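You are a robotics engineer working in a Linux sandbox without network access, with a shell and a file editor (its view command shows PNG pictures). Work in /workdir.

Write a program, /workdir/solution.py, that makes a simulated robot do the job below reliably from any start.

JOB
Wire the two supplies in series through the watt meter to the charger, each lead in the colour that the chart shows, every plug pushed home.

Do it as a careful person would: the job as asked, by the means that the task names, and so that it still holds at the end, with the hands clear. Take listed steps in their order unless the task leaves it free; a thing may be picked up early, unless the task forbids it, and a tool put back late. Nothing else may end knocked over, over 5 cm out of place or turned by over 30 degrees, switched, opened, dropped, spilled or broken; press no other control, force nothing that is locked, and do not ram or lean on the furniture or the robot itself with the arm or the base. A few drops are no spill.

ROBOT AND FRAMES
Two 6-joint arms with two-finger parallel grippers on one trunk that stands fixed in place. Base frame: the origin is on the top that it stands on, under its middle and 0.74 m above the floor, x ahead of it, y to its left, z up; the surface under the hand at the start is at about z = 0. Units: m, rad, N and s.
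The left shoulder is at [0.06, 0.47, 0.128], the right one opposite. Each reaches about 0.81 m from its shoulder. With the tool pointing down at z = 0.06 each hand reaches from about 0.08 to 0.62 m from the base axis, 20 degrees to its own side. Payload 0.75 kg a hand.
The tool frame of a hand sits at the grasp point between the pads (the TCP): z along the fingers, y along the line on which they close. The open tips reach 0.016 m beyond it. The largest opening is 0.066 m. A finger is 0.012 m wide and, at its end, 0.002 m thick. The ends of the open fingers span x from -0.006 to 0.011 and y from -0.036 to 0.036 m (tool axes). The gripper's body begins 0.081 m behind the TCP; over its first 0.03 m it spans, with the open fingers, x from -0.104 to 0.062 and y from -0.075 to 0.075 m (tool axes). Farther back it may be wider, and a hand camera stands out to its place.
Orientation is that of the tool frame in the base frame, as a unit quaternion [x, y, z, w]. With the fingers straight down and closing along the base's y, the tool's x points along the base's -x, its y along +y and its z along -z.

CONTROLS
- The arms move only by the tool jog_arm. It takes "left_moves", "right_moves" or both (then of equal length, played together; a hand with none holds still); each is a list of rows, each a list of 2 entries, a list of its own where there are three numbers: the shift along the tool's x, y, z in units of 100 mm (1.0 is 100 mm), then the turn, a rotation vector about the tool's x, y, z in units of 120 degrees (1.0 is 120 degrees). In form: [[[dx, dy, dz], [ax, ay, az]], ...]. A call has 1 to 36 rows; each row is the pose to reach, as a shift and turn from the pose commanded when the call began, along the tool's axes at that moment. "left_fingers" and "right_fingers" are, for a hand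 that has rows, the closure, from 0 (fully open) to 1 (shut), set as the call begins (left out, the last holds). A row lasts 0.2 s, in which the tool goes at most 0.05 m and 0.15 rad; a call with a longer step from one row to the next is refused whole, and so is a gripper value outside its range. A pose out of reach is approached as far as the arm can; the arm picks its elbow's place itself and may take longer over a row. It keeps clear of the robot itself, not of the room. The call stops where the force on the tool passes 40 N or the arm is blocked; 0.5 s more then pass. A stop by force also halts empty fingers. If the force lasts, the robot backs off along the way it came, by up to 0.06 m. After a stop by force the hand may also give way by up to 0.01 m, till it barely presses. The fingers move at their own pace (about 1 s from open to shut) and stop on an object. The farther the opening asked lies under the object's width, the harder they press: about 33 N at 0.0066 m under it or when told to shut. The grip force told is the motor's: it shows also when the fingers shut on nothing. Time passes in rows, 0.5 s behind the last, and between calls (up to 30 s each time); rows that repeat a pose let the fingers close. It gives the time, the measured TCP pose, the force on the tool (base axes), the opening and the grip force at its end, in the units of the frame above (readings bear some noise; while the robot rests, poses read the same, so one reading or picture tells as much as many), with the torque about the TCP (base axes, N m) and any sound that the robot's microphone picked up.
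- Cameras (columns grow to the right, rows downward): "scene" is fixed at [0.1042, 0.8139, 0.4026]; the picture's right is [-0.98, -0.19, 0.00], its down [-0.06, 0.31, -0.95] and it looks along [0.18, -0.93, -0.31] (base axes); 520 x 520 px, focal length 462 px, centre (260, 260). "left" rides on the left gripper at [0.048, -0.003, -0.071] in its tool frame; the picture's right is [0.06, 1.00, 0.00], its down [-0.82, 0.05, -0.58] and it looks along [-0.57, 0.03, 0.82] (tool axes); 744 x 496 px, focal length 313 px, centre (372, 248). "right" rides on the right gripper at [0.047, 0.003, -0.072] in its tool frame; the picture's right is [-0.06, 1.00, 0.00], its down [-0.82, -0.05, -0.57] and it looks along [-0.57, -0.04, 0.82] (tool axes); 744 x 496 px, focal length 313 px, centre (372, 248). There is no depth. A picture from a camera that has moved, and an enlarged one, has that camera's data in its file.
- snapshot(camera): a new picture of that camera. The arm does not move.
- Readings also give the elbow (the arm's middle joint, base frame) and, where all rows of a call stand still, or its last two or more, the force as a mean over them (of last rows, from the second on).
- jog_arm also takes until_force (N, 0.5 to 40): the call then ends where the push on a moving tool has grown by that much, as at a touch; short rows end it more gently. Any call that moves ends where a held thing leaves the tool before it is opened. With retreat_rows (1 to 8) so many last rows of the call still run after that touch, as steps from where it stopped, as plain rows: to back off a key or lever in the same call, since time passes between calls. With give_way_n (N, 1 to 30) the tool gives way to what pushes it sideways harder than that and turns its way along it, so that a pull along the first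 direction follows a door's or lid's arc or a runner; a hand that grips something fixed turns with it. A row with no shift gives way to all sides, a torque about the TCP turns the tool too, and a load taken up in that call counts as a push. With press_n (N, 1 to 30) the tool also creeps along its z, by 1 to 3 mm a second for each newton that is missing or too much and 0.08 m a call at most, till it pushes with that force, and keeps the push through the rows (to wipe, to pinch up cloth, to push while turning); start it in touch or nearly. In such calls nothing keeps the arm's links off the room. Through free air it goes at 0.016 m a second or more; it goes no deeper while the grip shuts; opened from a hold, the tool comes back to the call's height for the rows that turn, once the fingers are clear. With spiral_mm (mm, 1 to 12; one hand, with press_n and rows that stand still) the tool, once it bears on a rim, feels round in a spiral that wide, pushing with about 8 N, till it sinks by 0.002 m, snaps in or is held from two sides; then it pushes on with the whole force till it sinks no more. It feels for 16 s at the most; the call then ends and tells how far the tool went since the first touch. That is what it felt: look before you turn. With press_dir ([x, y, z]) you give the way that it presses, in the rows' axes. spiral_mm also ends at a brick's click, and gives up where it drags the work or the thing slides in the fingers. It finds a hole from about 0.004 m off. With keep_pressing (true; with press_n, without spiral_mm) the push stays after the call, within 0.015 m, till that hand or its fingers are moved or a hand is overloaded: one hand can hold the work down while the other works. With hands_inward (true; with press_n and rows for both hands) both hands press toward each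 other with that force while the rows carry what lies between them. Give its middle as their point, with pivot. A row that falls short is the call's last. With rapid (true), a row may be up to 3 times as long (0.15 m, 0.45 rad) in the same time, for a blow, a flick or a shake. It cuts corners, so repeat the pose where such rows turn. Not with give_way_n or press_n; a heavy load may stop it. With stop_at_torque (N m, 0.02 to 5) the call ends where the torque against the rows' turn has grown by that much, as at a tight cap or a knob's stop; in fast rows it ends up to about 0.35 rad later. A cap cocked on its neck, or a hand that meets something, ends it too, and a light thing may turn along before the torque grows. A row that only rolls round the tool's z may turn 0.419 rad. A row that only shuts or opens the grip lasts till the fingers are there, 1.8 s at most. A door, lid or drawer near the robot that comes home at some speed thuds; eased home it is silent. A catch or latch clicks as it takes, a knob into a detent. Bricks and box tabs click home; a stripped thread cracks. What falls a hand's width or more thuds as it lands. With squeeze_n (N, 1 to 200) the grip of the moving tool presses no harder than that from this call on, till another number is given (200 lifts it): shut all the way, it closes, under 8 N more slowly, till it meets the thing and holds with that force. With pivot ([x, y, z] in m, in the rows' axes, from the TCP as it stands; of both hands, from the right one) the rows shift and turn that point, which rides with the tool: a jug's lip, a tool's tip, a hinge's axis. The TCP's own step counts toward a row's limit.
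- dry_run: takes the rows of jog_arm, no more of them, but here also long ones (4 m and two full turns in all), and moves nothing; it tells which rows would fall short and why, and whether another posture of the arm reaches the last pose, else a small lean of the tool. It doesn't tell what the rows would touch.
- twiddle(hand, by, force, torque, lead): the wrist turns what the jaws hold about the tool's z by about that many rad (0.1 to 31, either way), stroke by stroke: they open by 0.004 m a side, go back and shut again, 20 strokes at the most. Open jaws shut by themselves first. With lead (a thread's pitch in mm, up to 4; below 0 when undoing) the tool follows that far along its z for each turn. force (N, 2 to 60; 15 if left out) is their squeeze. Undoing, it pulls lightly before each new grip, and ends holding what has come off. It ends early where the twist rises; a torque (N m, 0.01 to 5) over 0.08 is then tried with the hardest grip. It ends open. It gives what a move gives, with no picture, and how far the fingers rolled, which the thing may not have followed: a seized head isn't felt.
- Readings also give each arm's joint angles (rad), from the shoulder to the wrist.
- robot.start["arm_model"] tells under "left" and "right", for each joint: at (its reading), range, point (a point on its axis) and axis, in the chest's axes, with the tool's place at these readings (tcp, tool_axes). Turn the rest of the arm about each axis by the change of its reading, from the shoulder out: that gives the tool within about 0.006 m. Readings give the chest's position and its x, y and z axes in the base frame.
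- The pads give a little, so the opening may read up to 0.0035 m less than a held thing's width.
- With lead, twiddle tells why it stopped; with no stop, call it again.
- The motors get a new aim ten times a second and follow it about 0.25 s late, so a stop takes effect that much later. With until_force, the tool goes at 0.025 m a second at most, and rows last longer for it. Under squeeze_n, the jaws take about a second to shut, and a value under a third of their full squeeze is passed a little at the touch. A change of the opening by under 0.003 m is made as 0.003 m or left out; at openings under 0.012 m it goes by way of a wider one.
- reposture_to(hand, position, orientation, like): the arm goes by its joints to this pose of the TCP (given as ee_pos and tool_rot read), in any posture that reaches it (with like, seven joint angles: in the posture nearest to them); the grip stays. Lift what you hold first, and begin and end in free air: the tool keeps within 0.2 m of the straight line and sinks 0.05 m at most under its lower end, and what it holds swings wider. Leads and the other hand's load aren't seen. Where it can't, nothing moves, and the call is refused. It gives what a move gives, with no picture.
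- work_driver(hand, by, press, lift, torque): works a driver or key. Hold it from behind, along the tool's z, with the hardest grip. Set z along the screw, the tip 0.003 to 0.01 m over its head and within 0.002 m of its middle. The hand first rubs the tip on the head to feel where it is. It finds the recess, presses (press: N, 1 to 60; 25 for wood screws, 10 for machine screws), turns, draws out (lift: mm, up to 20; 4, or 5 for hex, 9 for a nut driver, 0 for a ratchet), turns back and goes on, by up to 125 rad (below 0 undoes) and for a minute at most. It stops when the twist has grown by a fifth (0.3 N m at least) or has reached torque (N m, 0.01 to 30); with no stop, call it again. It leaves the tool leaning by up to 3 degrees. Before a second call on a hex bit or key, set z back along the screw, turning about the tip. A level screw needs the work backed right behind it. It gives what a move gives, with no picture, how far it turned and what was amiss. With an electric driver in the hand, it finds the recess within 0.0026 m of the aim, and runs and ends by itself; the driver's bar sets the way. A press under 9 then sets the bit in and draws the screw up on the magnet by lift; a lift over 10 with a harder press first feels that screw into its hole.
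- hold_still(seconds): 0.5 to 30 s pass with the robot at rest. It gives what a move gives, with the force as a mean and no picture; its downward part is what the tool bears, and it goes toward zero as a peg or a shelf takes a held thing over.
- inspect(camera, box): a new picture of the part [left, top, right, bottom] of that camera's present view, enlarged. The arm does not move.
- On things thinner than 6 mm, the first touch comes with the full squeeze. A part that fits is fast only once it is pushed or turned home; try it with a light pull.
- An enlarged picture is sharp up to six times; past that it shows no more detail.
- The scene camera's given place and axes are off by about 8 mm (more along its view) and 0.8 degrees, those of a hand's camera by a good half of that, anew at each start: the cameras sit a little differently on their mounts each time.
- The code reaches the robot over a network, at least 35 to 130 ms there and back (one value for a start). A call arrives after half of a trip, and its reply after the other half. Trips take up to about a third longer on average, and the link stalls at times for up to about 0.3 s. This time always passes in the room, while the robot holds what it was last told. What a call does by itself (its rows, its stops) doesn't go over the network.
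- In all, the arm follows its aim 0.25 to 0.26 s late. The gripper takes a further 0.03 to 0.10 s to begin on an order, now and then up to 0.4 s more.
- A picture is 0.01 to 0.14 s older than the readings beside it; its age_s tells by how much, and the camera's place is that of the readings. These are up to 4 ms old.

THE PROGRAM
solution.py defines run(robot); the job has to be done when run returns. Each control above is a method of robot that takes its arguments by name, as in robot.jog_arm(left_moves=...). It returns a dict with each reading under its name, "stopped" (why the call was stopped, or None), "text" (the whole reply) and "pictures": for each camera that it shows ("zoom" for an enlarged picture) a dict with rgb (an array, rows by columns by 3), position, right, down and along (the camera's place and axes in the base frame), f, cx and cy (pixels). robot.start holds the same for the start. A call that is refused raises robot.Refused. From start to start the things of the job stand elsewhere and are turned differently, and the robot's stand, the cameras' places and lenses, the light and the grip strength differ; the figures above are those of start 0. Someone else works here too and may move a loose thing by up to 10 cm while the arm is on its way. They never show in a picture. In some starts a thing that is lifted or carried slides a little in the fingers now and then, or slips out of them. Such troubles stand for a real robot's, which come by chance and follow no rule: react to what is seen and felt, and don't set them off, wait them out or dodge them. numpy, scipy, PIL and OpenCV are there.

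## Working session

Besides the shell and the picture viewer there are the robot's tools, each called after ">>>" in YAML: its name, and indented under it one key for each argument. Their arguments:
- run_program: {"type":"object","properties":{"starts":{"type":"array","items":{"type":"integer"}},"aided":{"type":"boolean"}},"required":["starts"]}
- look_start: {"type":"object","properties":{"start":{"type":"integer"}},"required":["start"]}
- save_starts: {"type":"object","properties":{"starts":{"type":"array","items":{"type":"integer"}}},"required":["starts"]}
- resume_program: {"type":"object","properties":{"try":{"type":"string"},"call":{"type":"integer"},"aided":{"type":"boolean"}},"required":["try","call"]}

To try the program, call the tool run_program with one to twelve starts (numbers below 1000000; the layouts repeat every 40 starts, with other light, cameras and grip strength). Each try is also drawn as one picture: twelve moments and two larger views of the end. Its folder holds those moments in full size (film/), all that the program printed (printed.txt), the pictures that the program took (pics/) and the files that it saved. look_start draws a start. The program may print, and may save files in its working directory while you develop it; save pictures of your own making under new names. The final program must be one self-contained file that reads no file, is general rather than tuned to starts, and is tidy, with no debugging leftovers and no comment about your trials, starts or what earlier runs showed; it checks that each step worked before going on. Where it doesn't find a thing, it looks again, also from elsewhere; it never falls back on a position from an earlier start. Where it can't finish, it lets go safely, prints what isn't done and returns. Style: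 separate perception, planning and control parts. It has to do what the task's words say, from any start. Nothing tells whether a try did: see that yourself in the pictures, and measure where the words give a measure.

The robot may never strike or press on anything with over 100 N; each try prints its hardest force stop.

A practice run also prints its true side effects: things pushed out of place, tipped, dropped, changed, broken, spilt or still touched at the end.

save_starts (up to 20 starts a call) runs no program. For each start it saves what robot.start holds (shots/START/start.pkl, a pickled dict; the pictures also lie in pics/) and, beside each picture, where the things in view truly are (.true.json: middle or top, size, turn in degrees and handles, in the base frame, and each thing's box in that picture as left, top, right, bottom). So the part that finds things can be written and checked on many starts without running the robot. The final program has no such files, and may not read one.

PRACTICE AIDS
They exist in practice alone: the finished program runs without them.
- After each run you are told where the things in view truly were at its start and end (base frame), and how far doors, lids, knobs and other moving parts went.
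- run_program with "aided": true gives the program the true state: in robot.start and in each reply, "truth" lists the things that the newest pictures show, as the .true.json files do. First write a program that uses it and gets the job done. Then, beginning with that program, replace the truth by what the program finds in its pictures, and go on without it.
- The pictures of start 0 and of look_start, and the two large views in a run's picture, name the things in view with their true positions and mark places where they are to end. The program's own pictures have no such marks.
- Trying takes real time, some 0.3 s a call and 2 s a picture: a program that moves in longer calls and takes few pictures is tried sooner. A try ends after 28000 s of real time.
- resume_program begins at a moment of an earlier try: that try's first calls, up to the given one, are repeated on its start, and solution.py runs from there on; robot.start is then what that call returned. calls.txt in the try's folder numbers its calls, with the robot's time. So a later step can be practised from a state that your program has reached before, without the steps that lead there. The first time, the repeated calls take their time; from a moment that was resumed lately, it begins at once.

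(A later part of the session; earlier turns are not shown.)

>>> run_program:
  starts: [67,42,49,53]
  aided: true

```text
start 67: the program ran to its end; ended at 845 s after 413 calls; force stops 1, the hardest at 49 N; side effects: none; picture: runs/016_start67/film.png
truly, at the start (base frame, m): yellow lead middle [0.133, 0.119, 0.003]; yellow banana plug middle [0.235, 0.147, 0.007], turned -91.0 degrees; yellow banana plug middle [0.234, 0.085, 0.007], turned -91.0 degrees; black lead middle [0.17, 0.268, 0.003]; black banana plug middle [0.26, 0.325, 0.007], turned -75.0 degrees; black banana plug middle [0.276, 0.265, 0.007], turned -75.0 degrees; red lead middle [0.17, -0.112, 0.003]; red banana plug middle [0.273, -0.085, 0.007], turned -92.0 degrees; red banana plug middle [0.271, -0.147, 0.007], turned -92.0 degrees; black lead middle [0.212, 0.015, 0.003]; black banana plug middle [0.316, 0.035, 0.007], turned -96.0 degrees; black banana plug middle [0.31, -0.026, 0.007], turned -96.0 degrees; red lead middle [0.14, -0.277, 0.003]; red banana plug middle [0.214, -0.2, 0.007], turned -61.0 degrees; red banana plug middle [0.244, -0.255, 0.007], turned -61.0 degrees; charging rig middle [0.459, 0.057, 0.043], turned -91.0 degrees
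truly, at the end (base frame, m): yellow lead middle [0.14, 0.128, 0.003]; yellow banana plug middle [0.235, 0.148, 0.007], turned -93.0 degrees; yellow banana plug middle [0.244, 0.134, 0.007], turned -74.0 degrees; black lead middle [0.307, 0.231, 0.026]; black banana plug middle [0.403, 0.324, 0.042], turned -94.0 degrees; black banana plug middle [0.391, 0.125, 0.042], turned -96.0 degrees; red lead middle [0.17, -0.113, 0.003]; red banana plug middle [0.272, -0.096, 0.007], turned -98.0 degrees; red banana plug middle [0.271, -0.147, 0.007], turned -93.0 degrees; black lead middle [0.25, 0.222, 0.008]; black banana plug middle [0.304, 0.101, 0.007], turned 46.0 degrees; black banana plug middle [0.369, 0.295, 0.007], turned 110.0 degrees; red lead middle [0.228, -0.051, 0.005]; red banana plug middle [0.359, -0.025, 0.007], turned -95.0 degrees; red banana plug middle [0.248, -0.183, 0.007], turned -154.0 degrees
filled 1 steps 15 ["101 SETBACK the plug didn't go home", '111 SETBACK the plug is not where it was', '121 SETBACK the plug is not where it was', '131 SETBACK the plug is not where it was', "170 SETBACK the plug didn't go home", '192 SETBACK the plug is not where it was']

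start 42: the program ran to its end; ended at 529 s after 321 calls; force stops 1, the hardest at 47 N; side effects: none; picture: runs/016_start42/film.png
truly, at the start (base frame, m): yellow lead middle [0.19, 0.106, 0.003]; yellow banana plug middle [0.276, 0.17, 0.007], turned -71.0 degrees; yellow banana plug middle [0.295, 0.112, 0.007], turned -68.0 degrees; black lead middle [0.144, 0.242, 0.003]; black banana plug middle [0.24, 0.289, 0.007], turned -81.0 degrees; black banana plug middle [0.25, 0.228, 0.007], turned -81.0 degrees; red lead middle [0.151, -0.08, 0.003]; red banana plug middle [0.254, -0.055, 0.007], turned -93.0 degrees; red banana plug middle [0.251, -0.117, 0.007], turned -93.0 degrees; black lead middle [0.192, 0.026, 0.004]; black banana plug middle [0.294, 0.054, 0.007], turned -90.0 degrees; black banana plug middle [0.293, 0.004, 0.007], turned -85.0 degrees; red lead middle [0.193, -0.268, 0.003]; red banana plug middle [0.281, -0.209, 0.007], turned -73.0 degrees; red banana plug middle [0.299, -0.268, 0.007], turned -73.0 degrees; charging rig middle [0.457, 0.046, 0.043], turned -88.0 degrees
truly, at the end (base frame, m): yellow lead middle [0.266, 0.212, 0.024]; yellow banana plug middle [0.357, 0.267, 0.042], turned -89.0 degrees; yellow banana plug middle [0.359, 0.212, 0.042], turned -89.0 degrees; black lead middle [0.268, 0.208, 0.025]; black banana plug middle [0.353, 0.308, 0.042], turned -89.0 degrees; black banana plug middle [0.361, 0.109, 0.042], turned -89.0 degrees; red lead middle [0.151, -0.08, 0.003]; red banana plug middle [0.254, -0.055, 0.007], turned -93.0 degrees; red banana plug middle [0.251, -0.117, 0.007], turned -93.0 degrees; black lead middle [0.266, -0.048, 0.025]; black banana plug middle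 [0.363, 0.016, 0.042], turned -88.0 degrees; black banana plug middle [0.366, -0.107, 0.042], turned -89.0 degrees; red lead middle [0.193, -0.268, 0.003]; red banana plug middle [0.281, -0.209, 0.007], turned -73.0 degrees; red banana plug middle [0.299, -0.268, 0.007], turned -73.0 degrees
filled 5 steps 15 ["246 SETBACK the plug didn't go home", '255 SETBACK the plug is not where it was', '263 SETBACK the plug is not where it was', '271 SETBACK the plug is not where it was', '279 SETBACK the plug is not where it was', '287 SETBACK the plug is not where it was']

start 49: the program ran to its end; ended at 606 s after 342 calls; force stops 1, the hardest at 40 N; side effects: none; picture: runs/016_start49/film.png
truly, at the start (base frame, m): yellow lead middle [0.19, 0.097, 0.005]; yellow banana plug middle [0.283, 0.145, 0.007], turned -82.0 degrees; yellow banana plug middle [0.296, 0.088, 0.007], turned -78.0 degrees; black lead middle [0.189, 0.261, 0.003]; black banana plug middle [0.295, 0.266, 0.007], turned -104.0 degrees; black banana plug middle [0.28, 0.206, 0.007], turned -104.0 degrees; red lead middle [0.2, -0.14, 0.003]; red banana plug middle [0.301, -0.107, 0.007], turned -89.0 degrees; red banana plug middle [0.303, -0.169, 0.007], turned -89.0 degrees; black lead middle [0.207, 0.046, 0.003]; black banana plug middle [0.313, 0.038, 0.007], turned -111.0 degrees; black banana plug middle [0.29, -0.02, 0.007], turned -112.0 degrees; red lead middle [0.196, -0.262, 0.003]; red banana plug middle [0.299, -0.238, 0.007], turned -94.0 degrees; red banana plug middle [0.296, -0.299, 0.007], turned -94.0 degrees; charging rig middle [0.46, 0.034, 0.043], turned -90.0 degrees
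truly, at the end (base frame, m): yellow lead middle [0.194, 0.082, 0.003]; yellow banana plug middle [0.283, 0.145, 0.007], turned -74.0 degrees; yellow banana plug middle [0.297, 0.083, 0.007], turned -68.0 degrees; black lead middle [0.275, 0.198, 0.027]; black banana plug middle [0.364, 0.297, 0.042], turned -90.0 degrees; black banana plug middle [0.365, 0.098, 0.042], turned -91.0 degrees; red lead middle [0.2, -0.14, 0.003]; red banana plug middle [0.301, -0.107, 0.007], turned -89.0 degrees; red banana plug middle [0.303, -0.169, 0.007], turned -89.0 degrees; black lead middle [0.265, -0.055, 0.024]; black banana plug middle [0.363, 0.006, 0.042], turned -90.0 degrees; black banana plug middle [0.362, -0.118, 0.042], turned -91.0 degrees; red lead middle [0.263, -0.095, 0.025]; red banana plug middle [0.362, -0.034, 0.042], turned -90.0 degrees; red banana plug middle [0.361, -0.158, 0.042], turned -91.0 degrees
filled 5 steps 15 ['42 SETBACK the right arm was stopped', "242 SETBACK the plug didn't go home", '284 SETBACK the plug is not where it was', '292 SETBACK the plug is not where it was', '300 SETBACK the plug is not where it was', '308 SETBACK the plug is not where it was']

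start 53: the program ran to its end; ended at 716 s after 415 calls; force stops 5, the hardest at 41 N; side effects: none; picture: runs/016_start53/film.png
truly, at the start (base frame, m): yellow lead middle [0.159, 0.104, 0.005]; yellow banana plug middle [0.242, 0.172, 0.007], turned -66.0 degrees; yellow banana plug middle [0.264, 0.114, 0.007], turned -69.0 degrees; black lead middle [0.155, 0.237, 0.003]; black banana plug middle [0.229, 0.313, 0.007], turned -61.0 degrees; black banana plug middle [0.259, 0.259, 0.007], turned -61.0 degrees; red lead middle [0.165, -0.095, 0.003]; red banana plug middle [0.26, -0.047, 0.007], turned -80.0 degrees; red banana plug middle [0.271, -0.108, 0.007], turned -80.0 degrees; black lead middle [0.209, 0.053, 0.003]; black banana plug middle [0.315, 0.059, 0.007], turned -104.0 degrees; black banana plug middle [0.301, -0.002, 0.007], turned -102.0 degrees; red lead middle [0.146, -0.26, 0.003]; red banana plug middle [0.243, -0.215, 0.007], turned -82.0 degrees; red banana plug middle [0.251, -0.276, 0.007], turned -82.0 degrees; charging rig middle [0.452, 0.021, 0.043], turned -89.0 degrees
truly, at the end (base frame, m): yellow lead middle [0.259, 0.162, 0.034]; yellow banana plug middle [0.349, 0.207, 0.042], turned -88.0 degrees; yellow banana plug middle [0.354, 0.152, 0.042], turned -87.0 degrees; black lead middle [0.259, 0.17, 0.018]; black banana plug middle [0.35, 0.247, 0.042], turned -87.0 degrees; black banana plug middle [0.361, 0.085, 0.02], turned -107.0 degrees; red lead middle [0.203, 0.088, 0.008]; red banana plug middle [0.324, 0.107, 0.007], turned -97.0 degrees; red banana plug middle [0.256, -0.02, 0.007], turned -136.0 degrees; black lead middle [0.209, 0.053, 0.003]; black banana plug middle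 [0.315, 0.059, 0.007], turned -105.0 degrees; black banana plug middle [0.301, -0.002, 0.007], turned -102.0 degrees; red lead middle [0.27, -0.15, 0.024]; red banana plug middle [0.366, -0.084, 0.042], turned -87.0 degrees; red banana plug middle [0.37, -0.208, 0.042], turned -88.0 degrees
filled 5 steps 15 ['231 SETBACK the plug is no longer in the hand', "273 SETBACK the plug didn't go home", '322 SETBACK the left arm was stopped', '331 SETBACK the plug is not where it was', '339 SETBACK the plug is not where it was', "380 SETBACK the plug didn't go home"]
```

```bash
cd /workdir; ls; wc -l src/*.py
```

```text
__pycache__
an1.py
an2.py
dev.py
exp1.py
geo1.py
geo2.py
geo3.py
kin.py
lib0.py
m.py
mont.py
pics
rec.py
runs
sh.py
shots
sol_dev.py
solution.py
src
start0
t1.py
t10.py
t11.py
t2.py
t3.py
t4.py
t5.py
t6.py
t7.py
t8.py
t9.py
tmp
  121 src/a_head.py
   47 src/a_kinematics.py
   65 src/b_view.py
  173 src/c_panel.py
  127 src/d_plug.py
   52 src/e_fingers.py
   74 src/f_calibration.py
  190 src/g_mat.py
  110 src/h_bench.py
  183 src/k_plan.py
  229 src/m_arm.py
  295 src/p_job.py
 1666 total
```

```bash
cd /workdir; cat src/a_head.py src/a_kinematics.py src/b_view.py src/c_panel.py
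```

```text
"""Wire two supplies in series through a watt meter to a charger with five banana leads.

The file has four parts: the known shapes of the things, perception, planning and control.
Lengths are in metres and angles in radians. The rig's frame has its origin on the bench under
the middle of the front panel, x into the panel, y to the left and z up. A plug's frame has its
origin where the pin leaves the body, x along the pin and z up.
"""
import itertools
from dataclasses import dataclass, field

import cv2
import numpy as np
from scipy import ndimage
from scipy.spatial.transform import Rotation

# ======================================================================================
# Known shapes
# ======================================================================================

MM = 0.001
DEG = np.pi / 180

# Socket name: (place along the panel, brightness of the panel between disc and white rim).
SOCKETS = {
    "supply 1 -": (0.2625, 0.7), "supply 1 +": (0.2225, 0.7),
    "supply 2 -": (0.1675, 0.7), "supply 2 +": (0.1275, 0.7),
    "meter in -": (0.0638, 0.2), "meter in +": (0.0238, 0.2),
    "meter out -": (-0.0280, 0.2), "meter out +": (-0.0680, 0.2),
    "charger -": (-0.1520, 0.03), "charger +": (-0.1920, 0.03),
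}
# The chart's links: the two sockets of each, the left one first, and its lead's colour.
LINKS = {
    ("supply 1 -", "meter in -"): "black", ("supply 1 +", "supply 2 -"): "yellow",
    ("supply 2 +", "meter in +"): "red", ("meter out -", "charger -"): "black",
    ("meter out +", "charger +"): "red",
}
SOCKET_HEIGHT = 0.042
RIM_RADIUS, RIM_WIDTH = 9.2 * MM, 0.9 * MM
RIG_HALF_WIDTH, BOX_HALF_WIDTH, RIG_DEPTH, RIG_HEIGHT = 0.2975, 0.2855, 0.175, 0.086
# Bare places on the front edge of the boxes' tops: (place along the panel, height).
RIG_TOPS = [(0.147, 0.072)] + [(y, 0.076) for y in (0.06, 0.03, 0.0, -0.03, -0.06)] + [(-0.16, 0.084), (-0.22, 0.084)]

BODY_LENGTH, BODY_HALF, BODY_ROUND = 30 * MM, 6.45 * MM, 3.0 * MM
PIN_LENGTH, PIN_RADIUS, PIN_ROUND = 16.9 * MM, 1.92 * MM, 0.8 * MM
BOOT_LENGTH, BOOT_RADII = 8.2 * MM, (4.5 * MM, 2.9 * MM)
CABLE_RADIUS, CABLE_LENGTH = 2.1 * MM, 0.29
TRACED_LENGTH = 0.295

JOINTS = [0, 1, 3, 4, 5, 6]  # The six joints that turn, among the seven that are read.
FULL_OPENING = 0.066
FINGERTIP = np.array([0.0095, 0.0, 0.016])  # The shut fingers' corner nearest the camera, in the tool's frame.


def socket_point(name):
    """Middle of a socket's mouth in the rig's frame."""
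    return np.array([0.0, SOCKETS[name][0], SOCKET_HEIGHT])


SOCKET_POINTS = np.array([socket_point(name) for name in SOCKETS])


# ======================================================================================
# Geometry
# ======================================================================================

def rotation(vector):
    return Rotation.from_rotvec(vector).as_matrix()


def rotation_vector(matrix):
    return Rotation.from_matrix(matrix).as_rotvec()


def unit(vectors):
    vectors = np.asarray(vectors, float)
    return vectors / np.maximum(np.linalg.norm(vectors, axis=-1, keepdims=True), 1e-12)


def wrap(angle):
    return (angle + np.pi) % (2 * np.pi) - np.pi


class Pose:
    """A rigid placement. `pose(points)` maps points from its frame to the parent's."""

    def __init__(self, p=(0, 0, 0), R=None):
        self.p = np.array(p, float)
        self.R = np.eye(3) if R is None else np.array(R, float)

    @staticmethod
    def flat(x, y, yaw, z=0.0):
        return Pose([x, y, z], rotation([0, 0, yaw]))

    def __call__(self, points):
        return np.asarray(points, float) @ self.R.T + self.p

    def __matmul__(self, other):
        return Pose(self(other.p), self.R @ other.R)

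    @property
    def inverse(self):
        return Pose(-self.R.T @ self.p, self.R.T)

    @property
    def yaw(self):
        return float(np.arctan2(self.R[1, 0], self.R[0, 0]))

    def moved(self, twist):
        """Shifted by twist[:3] and turned about its own origin by twist[3:], in parent axes."""
        return Pose(self.p + twist[:3], rotation(twist[3:]) @ self.R)

    def shifted(self, shift):
        return Pose(self.p + shift, self.R)

    def twist_from(self, other):
        return np.r_[self.p - other.p, rotation_vector(self.R @ other.R.T)]


def hand_axes(yaw, pitch, roll=0.0):
    """A tool that points down, tipped forward by `pitch` and sideways by `roll`, facing `yaw`."""
    return Rotation.from_euler("ZXY", [yaw, roll, np.pi - pitch]).as_matrix()


class Chain:
    """Kinematics of one arm, from the model that the robot tells."""

    def __init__(self, model, chest):
        self.home = np.array(model["at"])[JOINTS]
        self.limits = np.array(model["range"])[JOINTS]
        self.points = chest(np.array(model["point"])[JOINTS])
        self.axes = unit(np.array(model["axis"])[JOINTS]) @ chest.R.T
        self.tool = chest @ Pose(model["tcp"], Rotation.from_matrix(np.array(model["tool_axes"]).T).as_matrix())

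    def links(self, angles):
        """The tool's pose, and each joint's place and axis."""
        carried, points, axes = Pose(), [], []
        for point, axis, turn in zip(self.points, self.axes, Rotation.from_rotvec(
                self.axes * (angles - self.home)[:, None]).as_matrix()):
            points.append(carried(point))
            axes.append(carried.R @ axis)
            carried = carried @ Pose(point - turn @ point, turn)
        return carried @ self.tool, np.array(points), np.array(axes)

    def forward(self, angles):
        return self.links(angles)[0]

    def jacobian(self, angles, at):
        """Twist of a frame at the point `at`, riding on the tool, for each joint's turn."""
        _, points, axes = self.links(angles)
        return np.vstack([np.cross(axes, at - points).T, axes.T])

    def inverse(self, pose, near):
        """Joint angles for a pose, reached smoothly from `near`. None if there are none."""
        angles = np.array(near, float)
        for _ in range(40):
            tool, points, axes = self.links(angles)
            miss = pose.twist_from(tool)
            if np.abs(miss).max() < 1e-6:
                return angles
            jacobian = np.vstack([np.cross(axes, tool.p - points).T, axes.T])
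            step = np.linalg.solve(jacobian.T @ jacobian + 1e-6 * np.eye(6), jacobian.T @ miss)
            angles += step * min(1.0, 0.35 / np.abs(step).max())
        return None

    def allows(self, angles, margin=0.05):
        """Whether these angles are clear of the joints' ends and of a stretched elbow."""
        return bool(angles is not None and angles[2] > 0.3
                    and np.all((angles > self.limits[:, 0] + margin) & (angles < self.limits[:, 1] - margin)))

# ======================================================================================
# Perception: pictures
# ======================================================================================

class View:
    """One picture with its lens, and its camera's pose as the arm reads it.

    A hand adds its joint angles, its opening, the camera's mount and the camera's true pose.
    """

    def __init__(self, picture):
        self.rgb = np.ascontiguousarray(picture["rgb"][..., :3], np.float32)
        self.f = float(picture["f"])
        self.centre = np.array([picture["cx"], picture["cy"]], float) - 0.5
        axes = np.column_stack([picture["right"], picture["down"], picture["along"]])
        self.read = Pose(picture["position"], Rotation.from_matrix(axes).as_matrix())

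    def project(self, points):
        """Pixels of points given in the camera's frame; those behind it fall far outside."""
        depth = points[..., 2:]
        return np.where(depth > 0.01, points[..., :2] / np.maximum(depth, 0.01) * self.f + self.centre, -1e4)

    def rays(self, pixels):
        flat = (pixels - self.centre) / self.f
        return np.concatenate([flat, np.ones_like(flat[..., :1])], -1)

    def shows(self, pixels, margin=1):
        size = np.array(self.rgb.shape[1::-1])
        return np.all((pixels >= margin) & (pixels <= size - 1 - margin), -1)

    def sample(self, pixels):
        """Colours at a two-dimensional array of pixels."""
        return cv2.remap(self.rgb, pixels.astype(np.float32), None, cv2.INTER_LINEAR,
                         borderMode=cv2.BORDER_REPLICATE)


def numeric_jacobian(residuals, pose):
    """Residuals at a pose and their derivatives by its twist."""
    base = residuals(pose)
    return base, np.column_stack([(residuals(pose.moved(step)) - base) / 1e-5 for step in np.eye(6) * 1e-5])


def robust_pose_fit(residuals, pose, prior, prior_weight, rounds=6):
    """Fit a pose to residuals given in standard deviations, some of which are outliers.

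    Returns the pose, the information that the residuals alone hold, and their weights.
    """
    for step in range(rounds):
        values, jacobian = numeric_jacobian(residuals, pose)
        scale = 1.5 * 2.0 ** max(0, rounds - 4 - step)
        weights = 1 / (1 + (values / scale) ** 2) ** 2
        information = jacobian.T @ (jacobian * weights[:, None])
        gradient = jacobian.T @ (values * weights) + prior_weight @ pose.twist_from(prior)
        pose = pose.moved(-np.linalg.solve(information + prior_weight, gradient))
    return pose, information, weights


def parabola_peaks(scores):
    """Place and height of each row's highest value, between samples."""
    best = np.clip(scores.argmax(1), 1, scores.shape[1] - 2)
    low, mid, high = (scores[np.arange(len(scores)), best + k] for k in (-1, 0, 1))
    shift = np.clip((high - low) / np.maximum(2 * (2 * mid - low - high), 1e-9), -1, 1)
    return best + shift, np.where((mid >= low) & (mid >= high), mid, 0.0)


# ======================================================================================
# Perception: the sockets on the front panel
# ======================================================================================

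PANEL_STEP = 0.4 * MM


def panel_picture(view, camera, ys, zs):
    """The panel's plane seen square on, for a camera pose in the rig's frame."""
    y, z = np.meshgrid(ys, zs)
    pixels = view.project(camera.inverse(np.stack([np.zeros_like(y), y, z], -1)))
    return view.sample(pixels), view.shows(pixels)


def rim_scores(image, seen, pixel_size):
    """For each place in a panel picture, how much of a socket's rim lies round it (0 to 1)."""
    blur = max(0.3 * MM, 0.4 * pixel_size) / PANEL_STEP
    level = cv2.GaussianBlur(np.log(image[..., 1] + 12), (0, 0), blur)
    slopes = np.stack(np.gradient(level)[::-1])
    slopes *= seen / (np.linalg.norm(slopes, axis=0) + 0.03)
    y, x = np.mgrid[-30:31, -30:31] * PANEL_STEP
    radius = np.hypot(x, y) + 1e-9
    best = np.zeros(level.shape)
    for scale in (0.93, 1.0, 1.07):
        ring = np.exp(-0.5 * ((radius - (RIM_RADIUS - 0.7 * MM) * scale) / (0.3 * MM)) ** 2)
        ring /= ring.sum()
        score = sum(cv2.filter2D(slope, -1, (ring * along / radius).astype(np.float32))
                    for slope, along in zip(slopes, (x, y)))
        best = np.maximum(best, score)
    return best


def find_discs(view, camera, ys, zs):
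    """The places on the panel most like sockets, as rows of (y, z, score, redness, blueness)."""
    image, seen = panel_picture(view, camera, ys, zs)
    scores = rim_scores(image, seen, np.linalg.norm(camera.p[[0, 2]] - [0, SOCKET_HEIGHT]) / view.f)
    peaks = np.argwhere((scores == ndimage.maximum_filter(scores, 25)) & (scores > 0.35))
    shade = np.log(image + 12)
    turn = np.linspace(0, 2 * np.pi, 24, endpoint=False)
    discs = []
    for row, column in sorted(peaks, key=lambda peak: -scores[tuple(peak)])[:20]:
        disc, panel = (
            np.array([ndimage.map_coordinates(shade[..., k], [row + r * np.sin(turn), column + r * np.cos(turn)],
                                              order=0, mode="nearest") for k in range(3)])
            for r in (6.8 * MM / PANEL_STEP, 12 * MM / PANEL_STEP))
        discs.append([ys[column], zs[row], scores[row, column], np.percentile(disc[0] - disc[1], 65),
                      np.percentile(panel[2] - panel[0], 65)])
    return np.array(discs).reshape(-1, 5)


def panel_hits(view, camera, pixels):
    """Where the rays through these pixels meet the panel's plane, as (y, z)."""
    rays = view.rays(pixels) @ camera.R.T
    return camera.p[1:] - rays[..., 1:] * camera.p[0] / np.maximum(rays[..., :1], 1e-3)


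def hit_slopes(view, camera, pixels):
    """How those places change with the camera's twist."""
    return numeric_jacobian(lambda pose: panel_hits(view, pose, pixels).ravel(), camera)[1].reshape(-1, 2, 6)


def match_discs(discs, slopes, covariance):
    """Name the discs by their colours and by how little the camera's pose has to change for it.

    Returns the likeliest list of (socket, disc) index pairs.
    """
    misses = SOCKET_POINTS[:, None, 1:] - discs[:, :2]
    red = np.array([name.endswith("+") for name in SOCKETS])[:, None]
    blue = np.array([name.startswith("meter") for name in SOCKETS])[:, None]
    fits = np.where(red, discs[:, 3] > 0.35, discs[:, 3] < 0.55) & np.where(blue, discs[:, 4] > 0.3, discs[:, 4] < 0.6)
    worth = np.where(fits, 25 * (discs[:, 2] - 0.3), -np.inf)

    def gains(twist, spread):
        noise = np.linalg.inv(slopes @ spread @ slopes.transpose(0, 2, 1) + np.eye(2) * (1.2 * MM) ** 2)
        left = misses - slopes @ twist
        return worth - 0.5 * np.einsum("sdi,dij,sdj->sd", left, noise, left), left, noise

    best = (0.0, [])
    for pair in np.argwhere(gains(np.zeros(6), covariance)[0] > 0):
        twist, spread, total, pairs = np.zeros(6), covariance, 0.0, []
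        free = np.ones_like(fits)
        gain, left, noise = gains(twist, spread)
        while free[tuple(pair)] and gain[tuple(pair)] > 0:
            socket, disc = pair
            total += gain[socket, disc]
            pairs.append((socket, disc))
            free[socket], free[:, disc] = False, False
            share = spread @ slopes[disc].T @ noise[disc]
            twist, spread = twist + share @ left[socket, disc], spread - share @ slopes[disc] @ spread
            gain, left, noise = gains(twist, spread)
            pair = np.unravel_index(np.where(free, gain, -np.inf).argmax(), free.shape)
        best = max(best, (total, pairs))
    return best[1]


def rim_pixels(view, camera, name, span):
    """Pixels on the middle of a socket's white rim, looked for within `span` of its place."""
    centre = socket_point(name)
    turn = np.linspace(0, 2 * np.pi, 48, endpoint=False)
    spokes = np.column_stack([np.zeros_like(turn), np.cos(turn), np.sin(turn)])
    pixel_size = np.linalg.norm(camera.p - centre) / view.f
    step, half = 0.1 * MM, int((1.0 * MM + 2 * pixel_size) / (0.1 * MM))
    radii = RIM_RADIUS + np.arange(-half - int(span / step), half + int(span / step) + 1) * step
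    pixels = view.project(camera.inverse(centre + spokes[:, None] * radii[:, None]))
    profiles = np.lib.stride_tricks.sliding_window_view(view.sample(pixels)[..., 1], 2 * half + 1, axis=1)
    profiles = profiles - profiles.mean(2, keepdims=True)
    across = np.arange(-half, half + 1) * step
    shape = np.clip((across + RIM_WIDTH / 2) / step + 0.5, 0, 1)
    shape -= np.clip((across - RIM_WIDTH / 2) / step + 0.5, 0, 1) * (1 - SOCKETS[name][1])
    shape = ndimage.gaussian_filter1d(shape, max(0.8 * pixel_size, 0.12 * MM) / step, mode="nearest")
    likeness = profiles @ unit(shape - shape.mean()) / np.sqrt((profiles ** 2).sum(2) + 4.0 * len(shape))
    place, height = parabola_peaks(likeness)
    good = (height > 0.75) & view.shows(pixels).all(1)
    radius = radii[half] + place[good] * step
    return view.project(camera.inverse(centre + spokes[good] * radius[:, None]))


@dataclass
class PanelFix:
    """A camera's pose in the rig's frame, measured on the sockets' rims."""
    camera: Pose
    information: np.ndarray
    support: dict


def fit_rims(view, camera, prior, prior_weight):
    """Refine a camera pose on all the rims that it shows."""
    fix = None
    for span in (2.0 * MM, 0.9 * MM, 0.6 * MM):
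        rims = {name: rim_pixels(view, camera, name, span) for name in SOCKETS
                if view.shows(view.project(camera.inverse(socket_point(name))), -20)}
        rims = {name: pixels for name, pixels in rims.items() if len(pixels) >= 12}
        if not rims:
            return None
        owner = np.concatenate([[name] * len(pixels) for name, pixels in rims.items()])
        pixels = np.vstack(list(rims.values()))
        centres = np.array([socket_point(name) for name in owner])
        sigma = np.hypot(0.6 * np.linalg.norm(centres - camera.p, axis=1) / view.f, 0.08 * MM)

        def residuals(pose):
            return (np.linalg.norm(panel_hits(view, pose, pixels) - centres[:, 1:], axis=1) - RIM_RADIUS) / sigma

        camera, information, weights = robust_pose_fit(residuals, camera, prior, prior_weight)
        fix = PanelFix(camera, information, {name: weights[owner == name].sum() / 48 for name in rims})
    return fix if max(fix.support.values()) > 0.3 else None


def locate_panel(view, prior, covariance):
    """Measure a camera's pose in the rig's frame, starting from a rough one. None if unseen."""
    ys = np.arange(-0.4, 0.5, PANEL_STEP)
    row = view.project(prior.inverse(np.column_stack([np.zeros_like(ys), ys, np.full_like(ys, SOCKET_HEIGHT)])))
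    shown = view.shows(row, -0.1 * view.f)
    if shown.sum() < 50 or prior.p[0] > -0.03:
        return None
    slope = hit_slopes(view, prior, row[shown][[np.abs(ys[shown] - prior.p[1]).argmin()]])[0]
    wide, high = 3 * np.sqrt(np.diag(slope @ covariance @ slope.T)) + 0.015
    shown &= (ys < SOCKET_POINTS[0, 1] + wide) & (ys > SOCKET_POINTS[-1, 1] - wide)
    if shown.sum() < 50:
        return None
    discs = find_discs(view, prior, ys[shown], np.arange(-1, 1, PANEL_STEP / min(high, 0.06)) * min(high, 0.06) + SOCKET_HEIGHT)
    if not len(discs):
        return None
    pixels = view.project(prior.inverse(np.insert(discs[:, :2], 0, 0.0, axis=1)))
    pairs = match_discs(discs, hit_slopes(view, prior, pixels), covariance)
    if not pairs:
        return None
    sockets, matched = np.transpose(pairs)
    weight = np.linalg.inv(covariance)
    camera, _, _ = robust_pose_fit(
        lambda pose: (panel_hits(view, pose, pixels[matched]) - SOCKET_POINTS[sockets, 1:]).ravel() / (0.7 * MM),
        prior, prior, weight, rounds=8)
    return fit_rims(view, camera, prior, weight)
```

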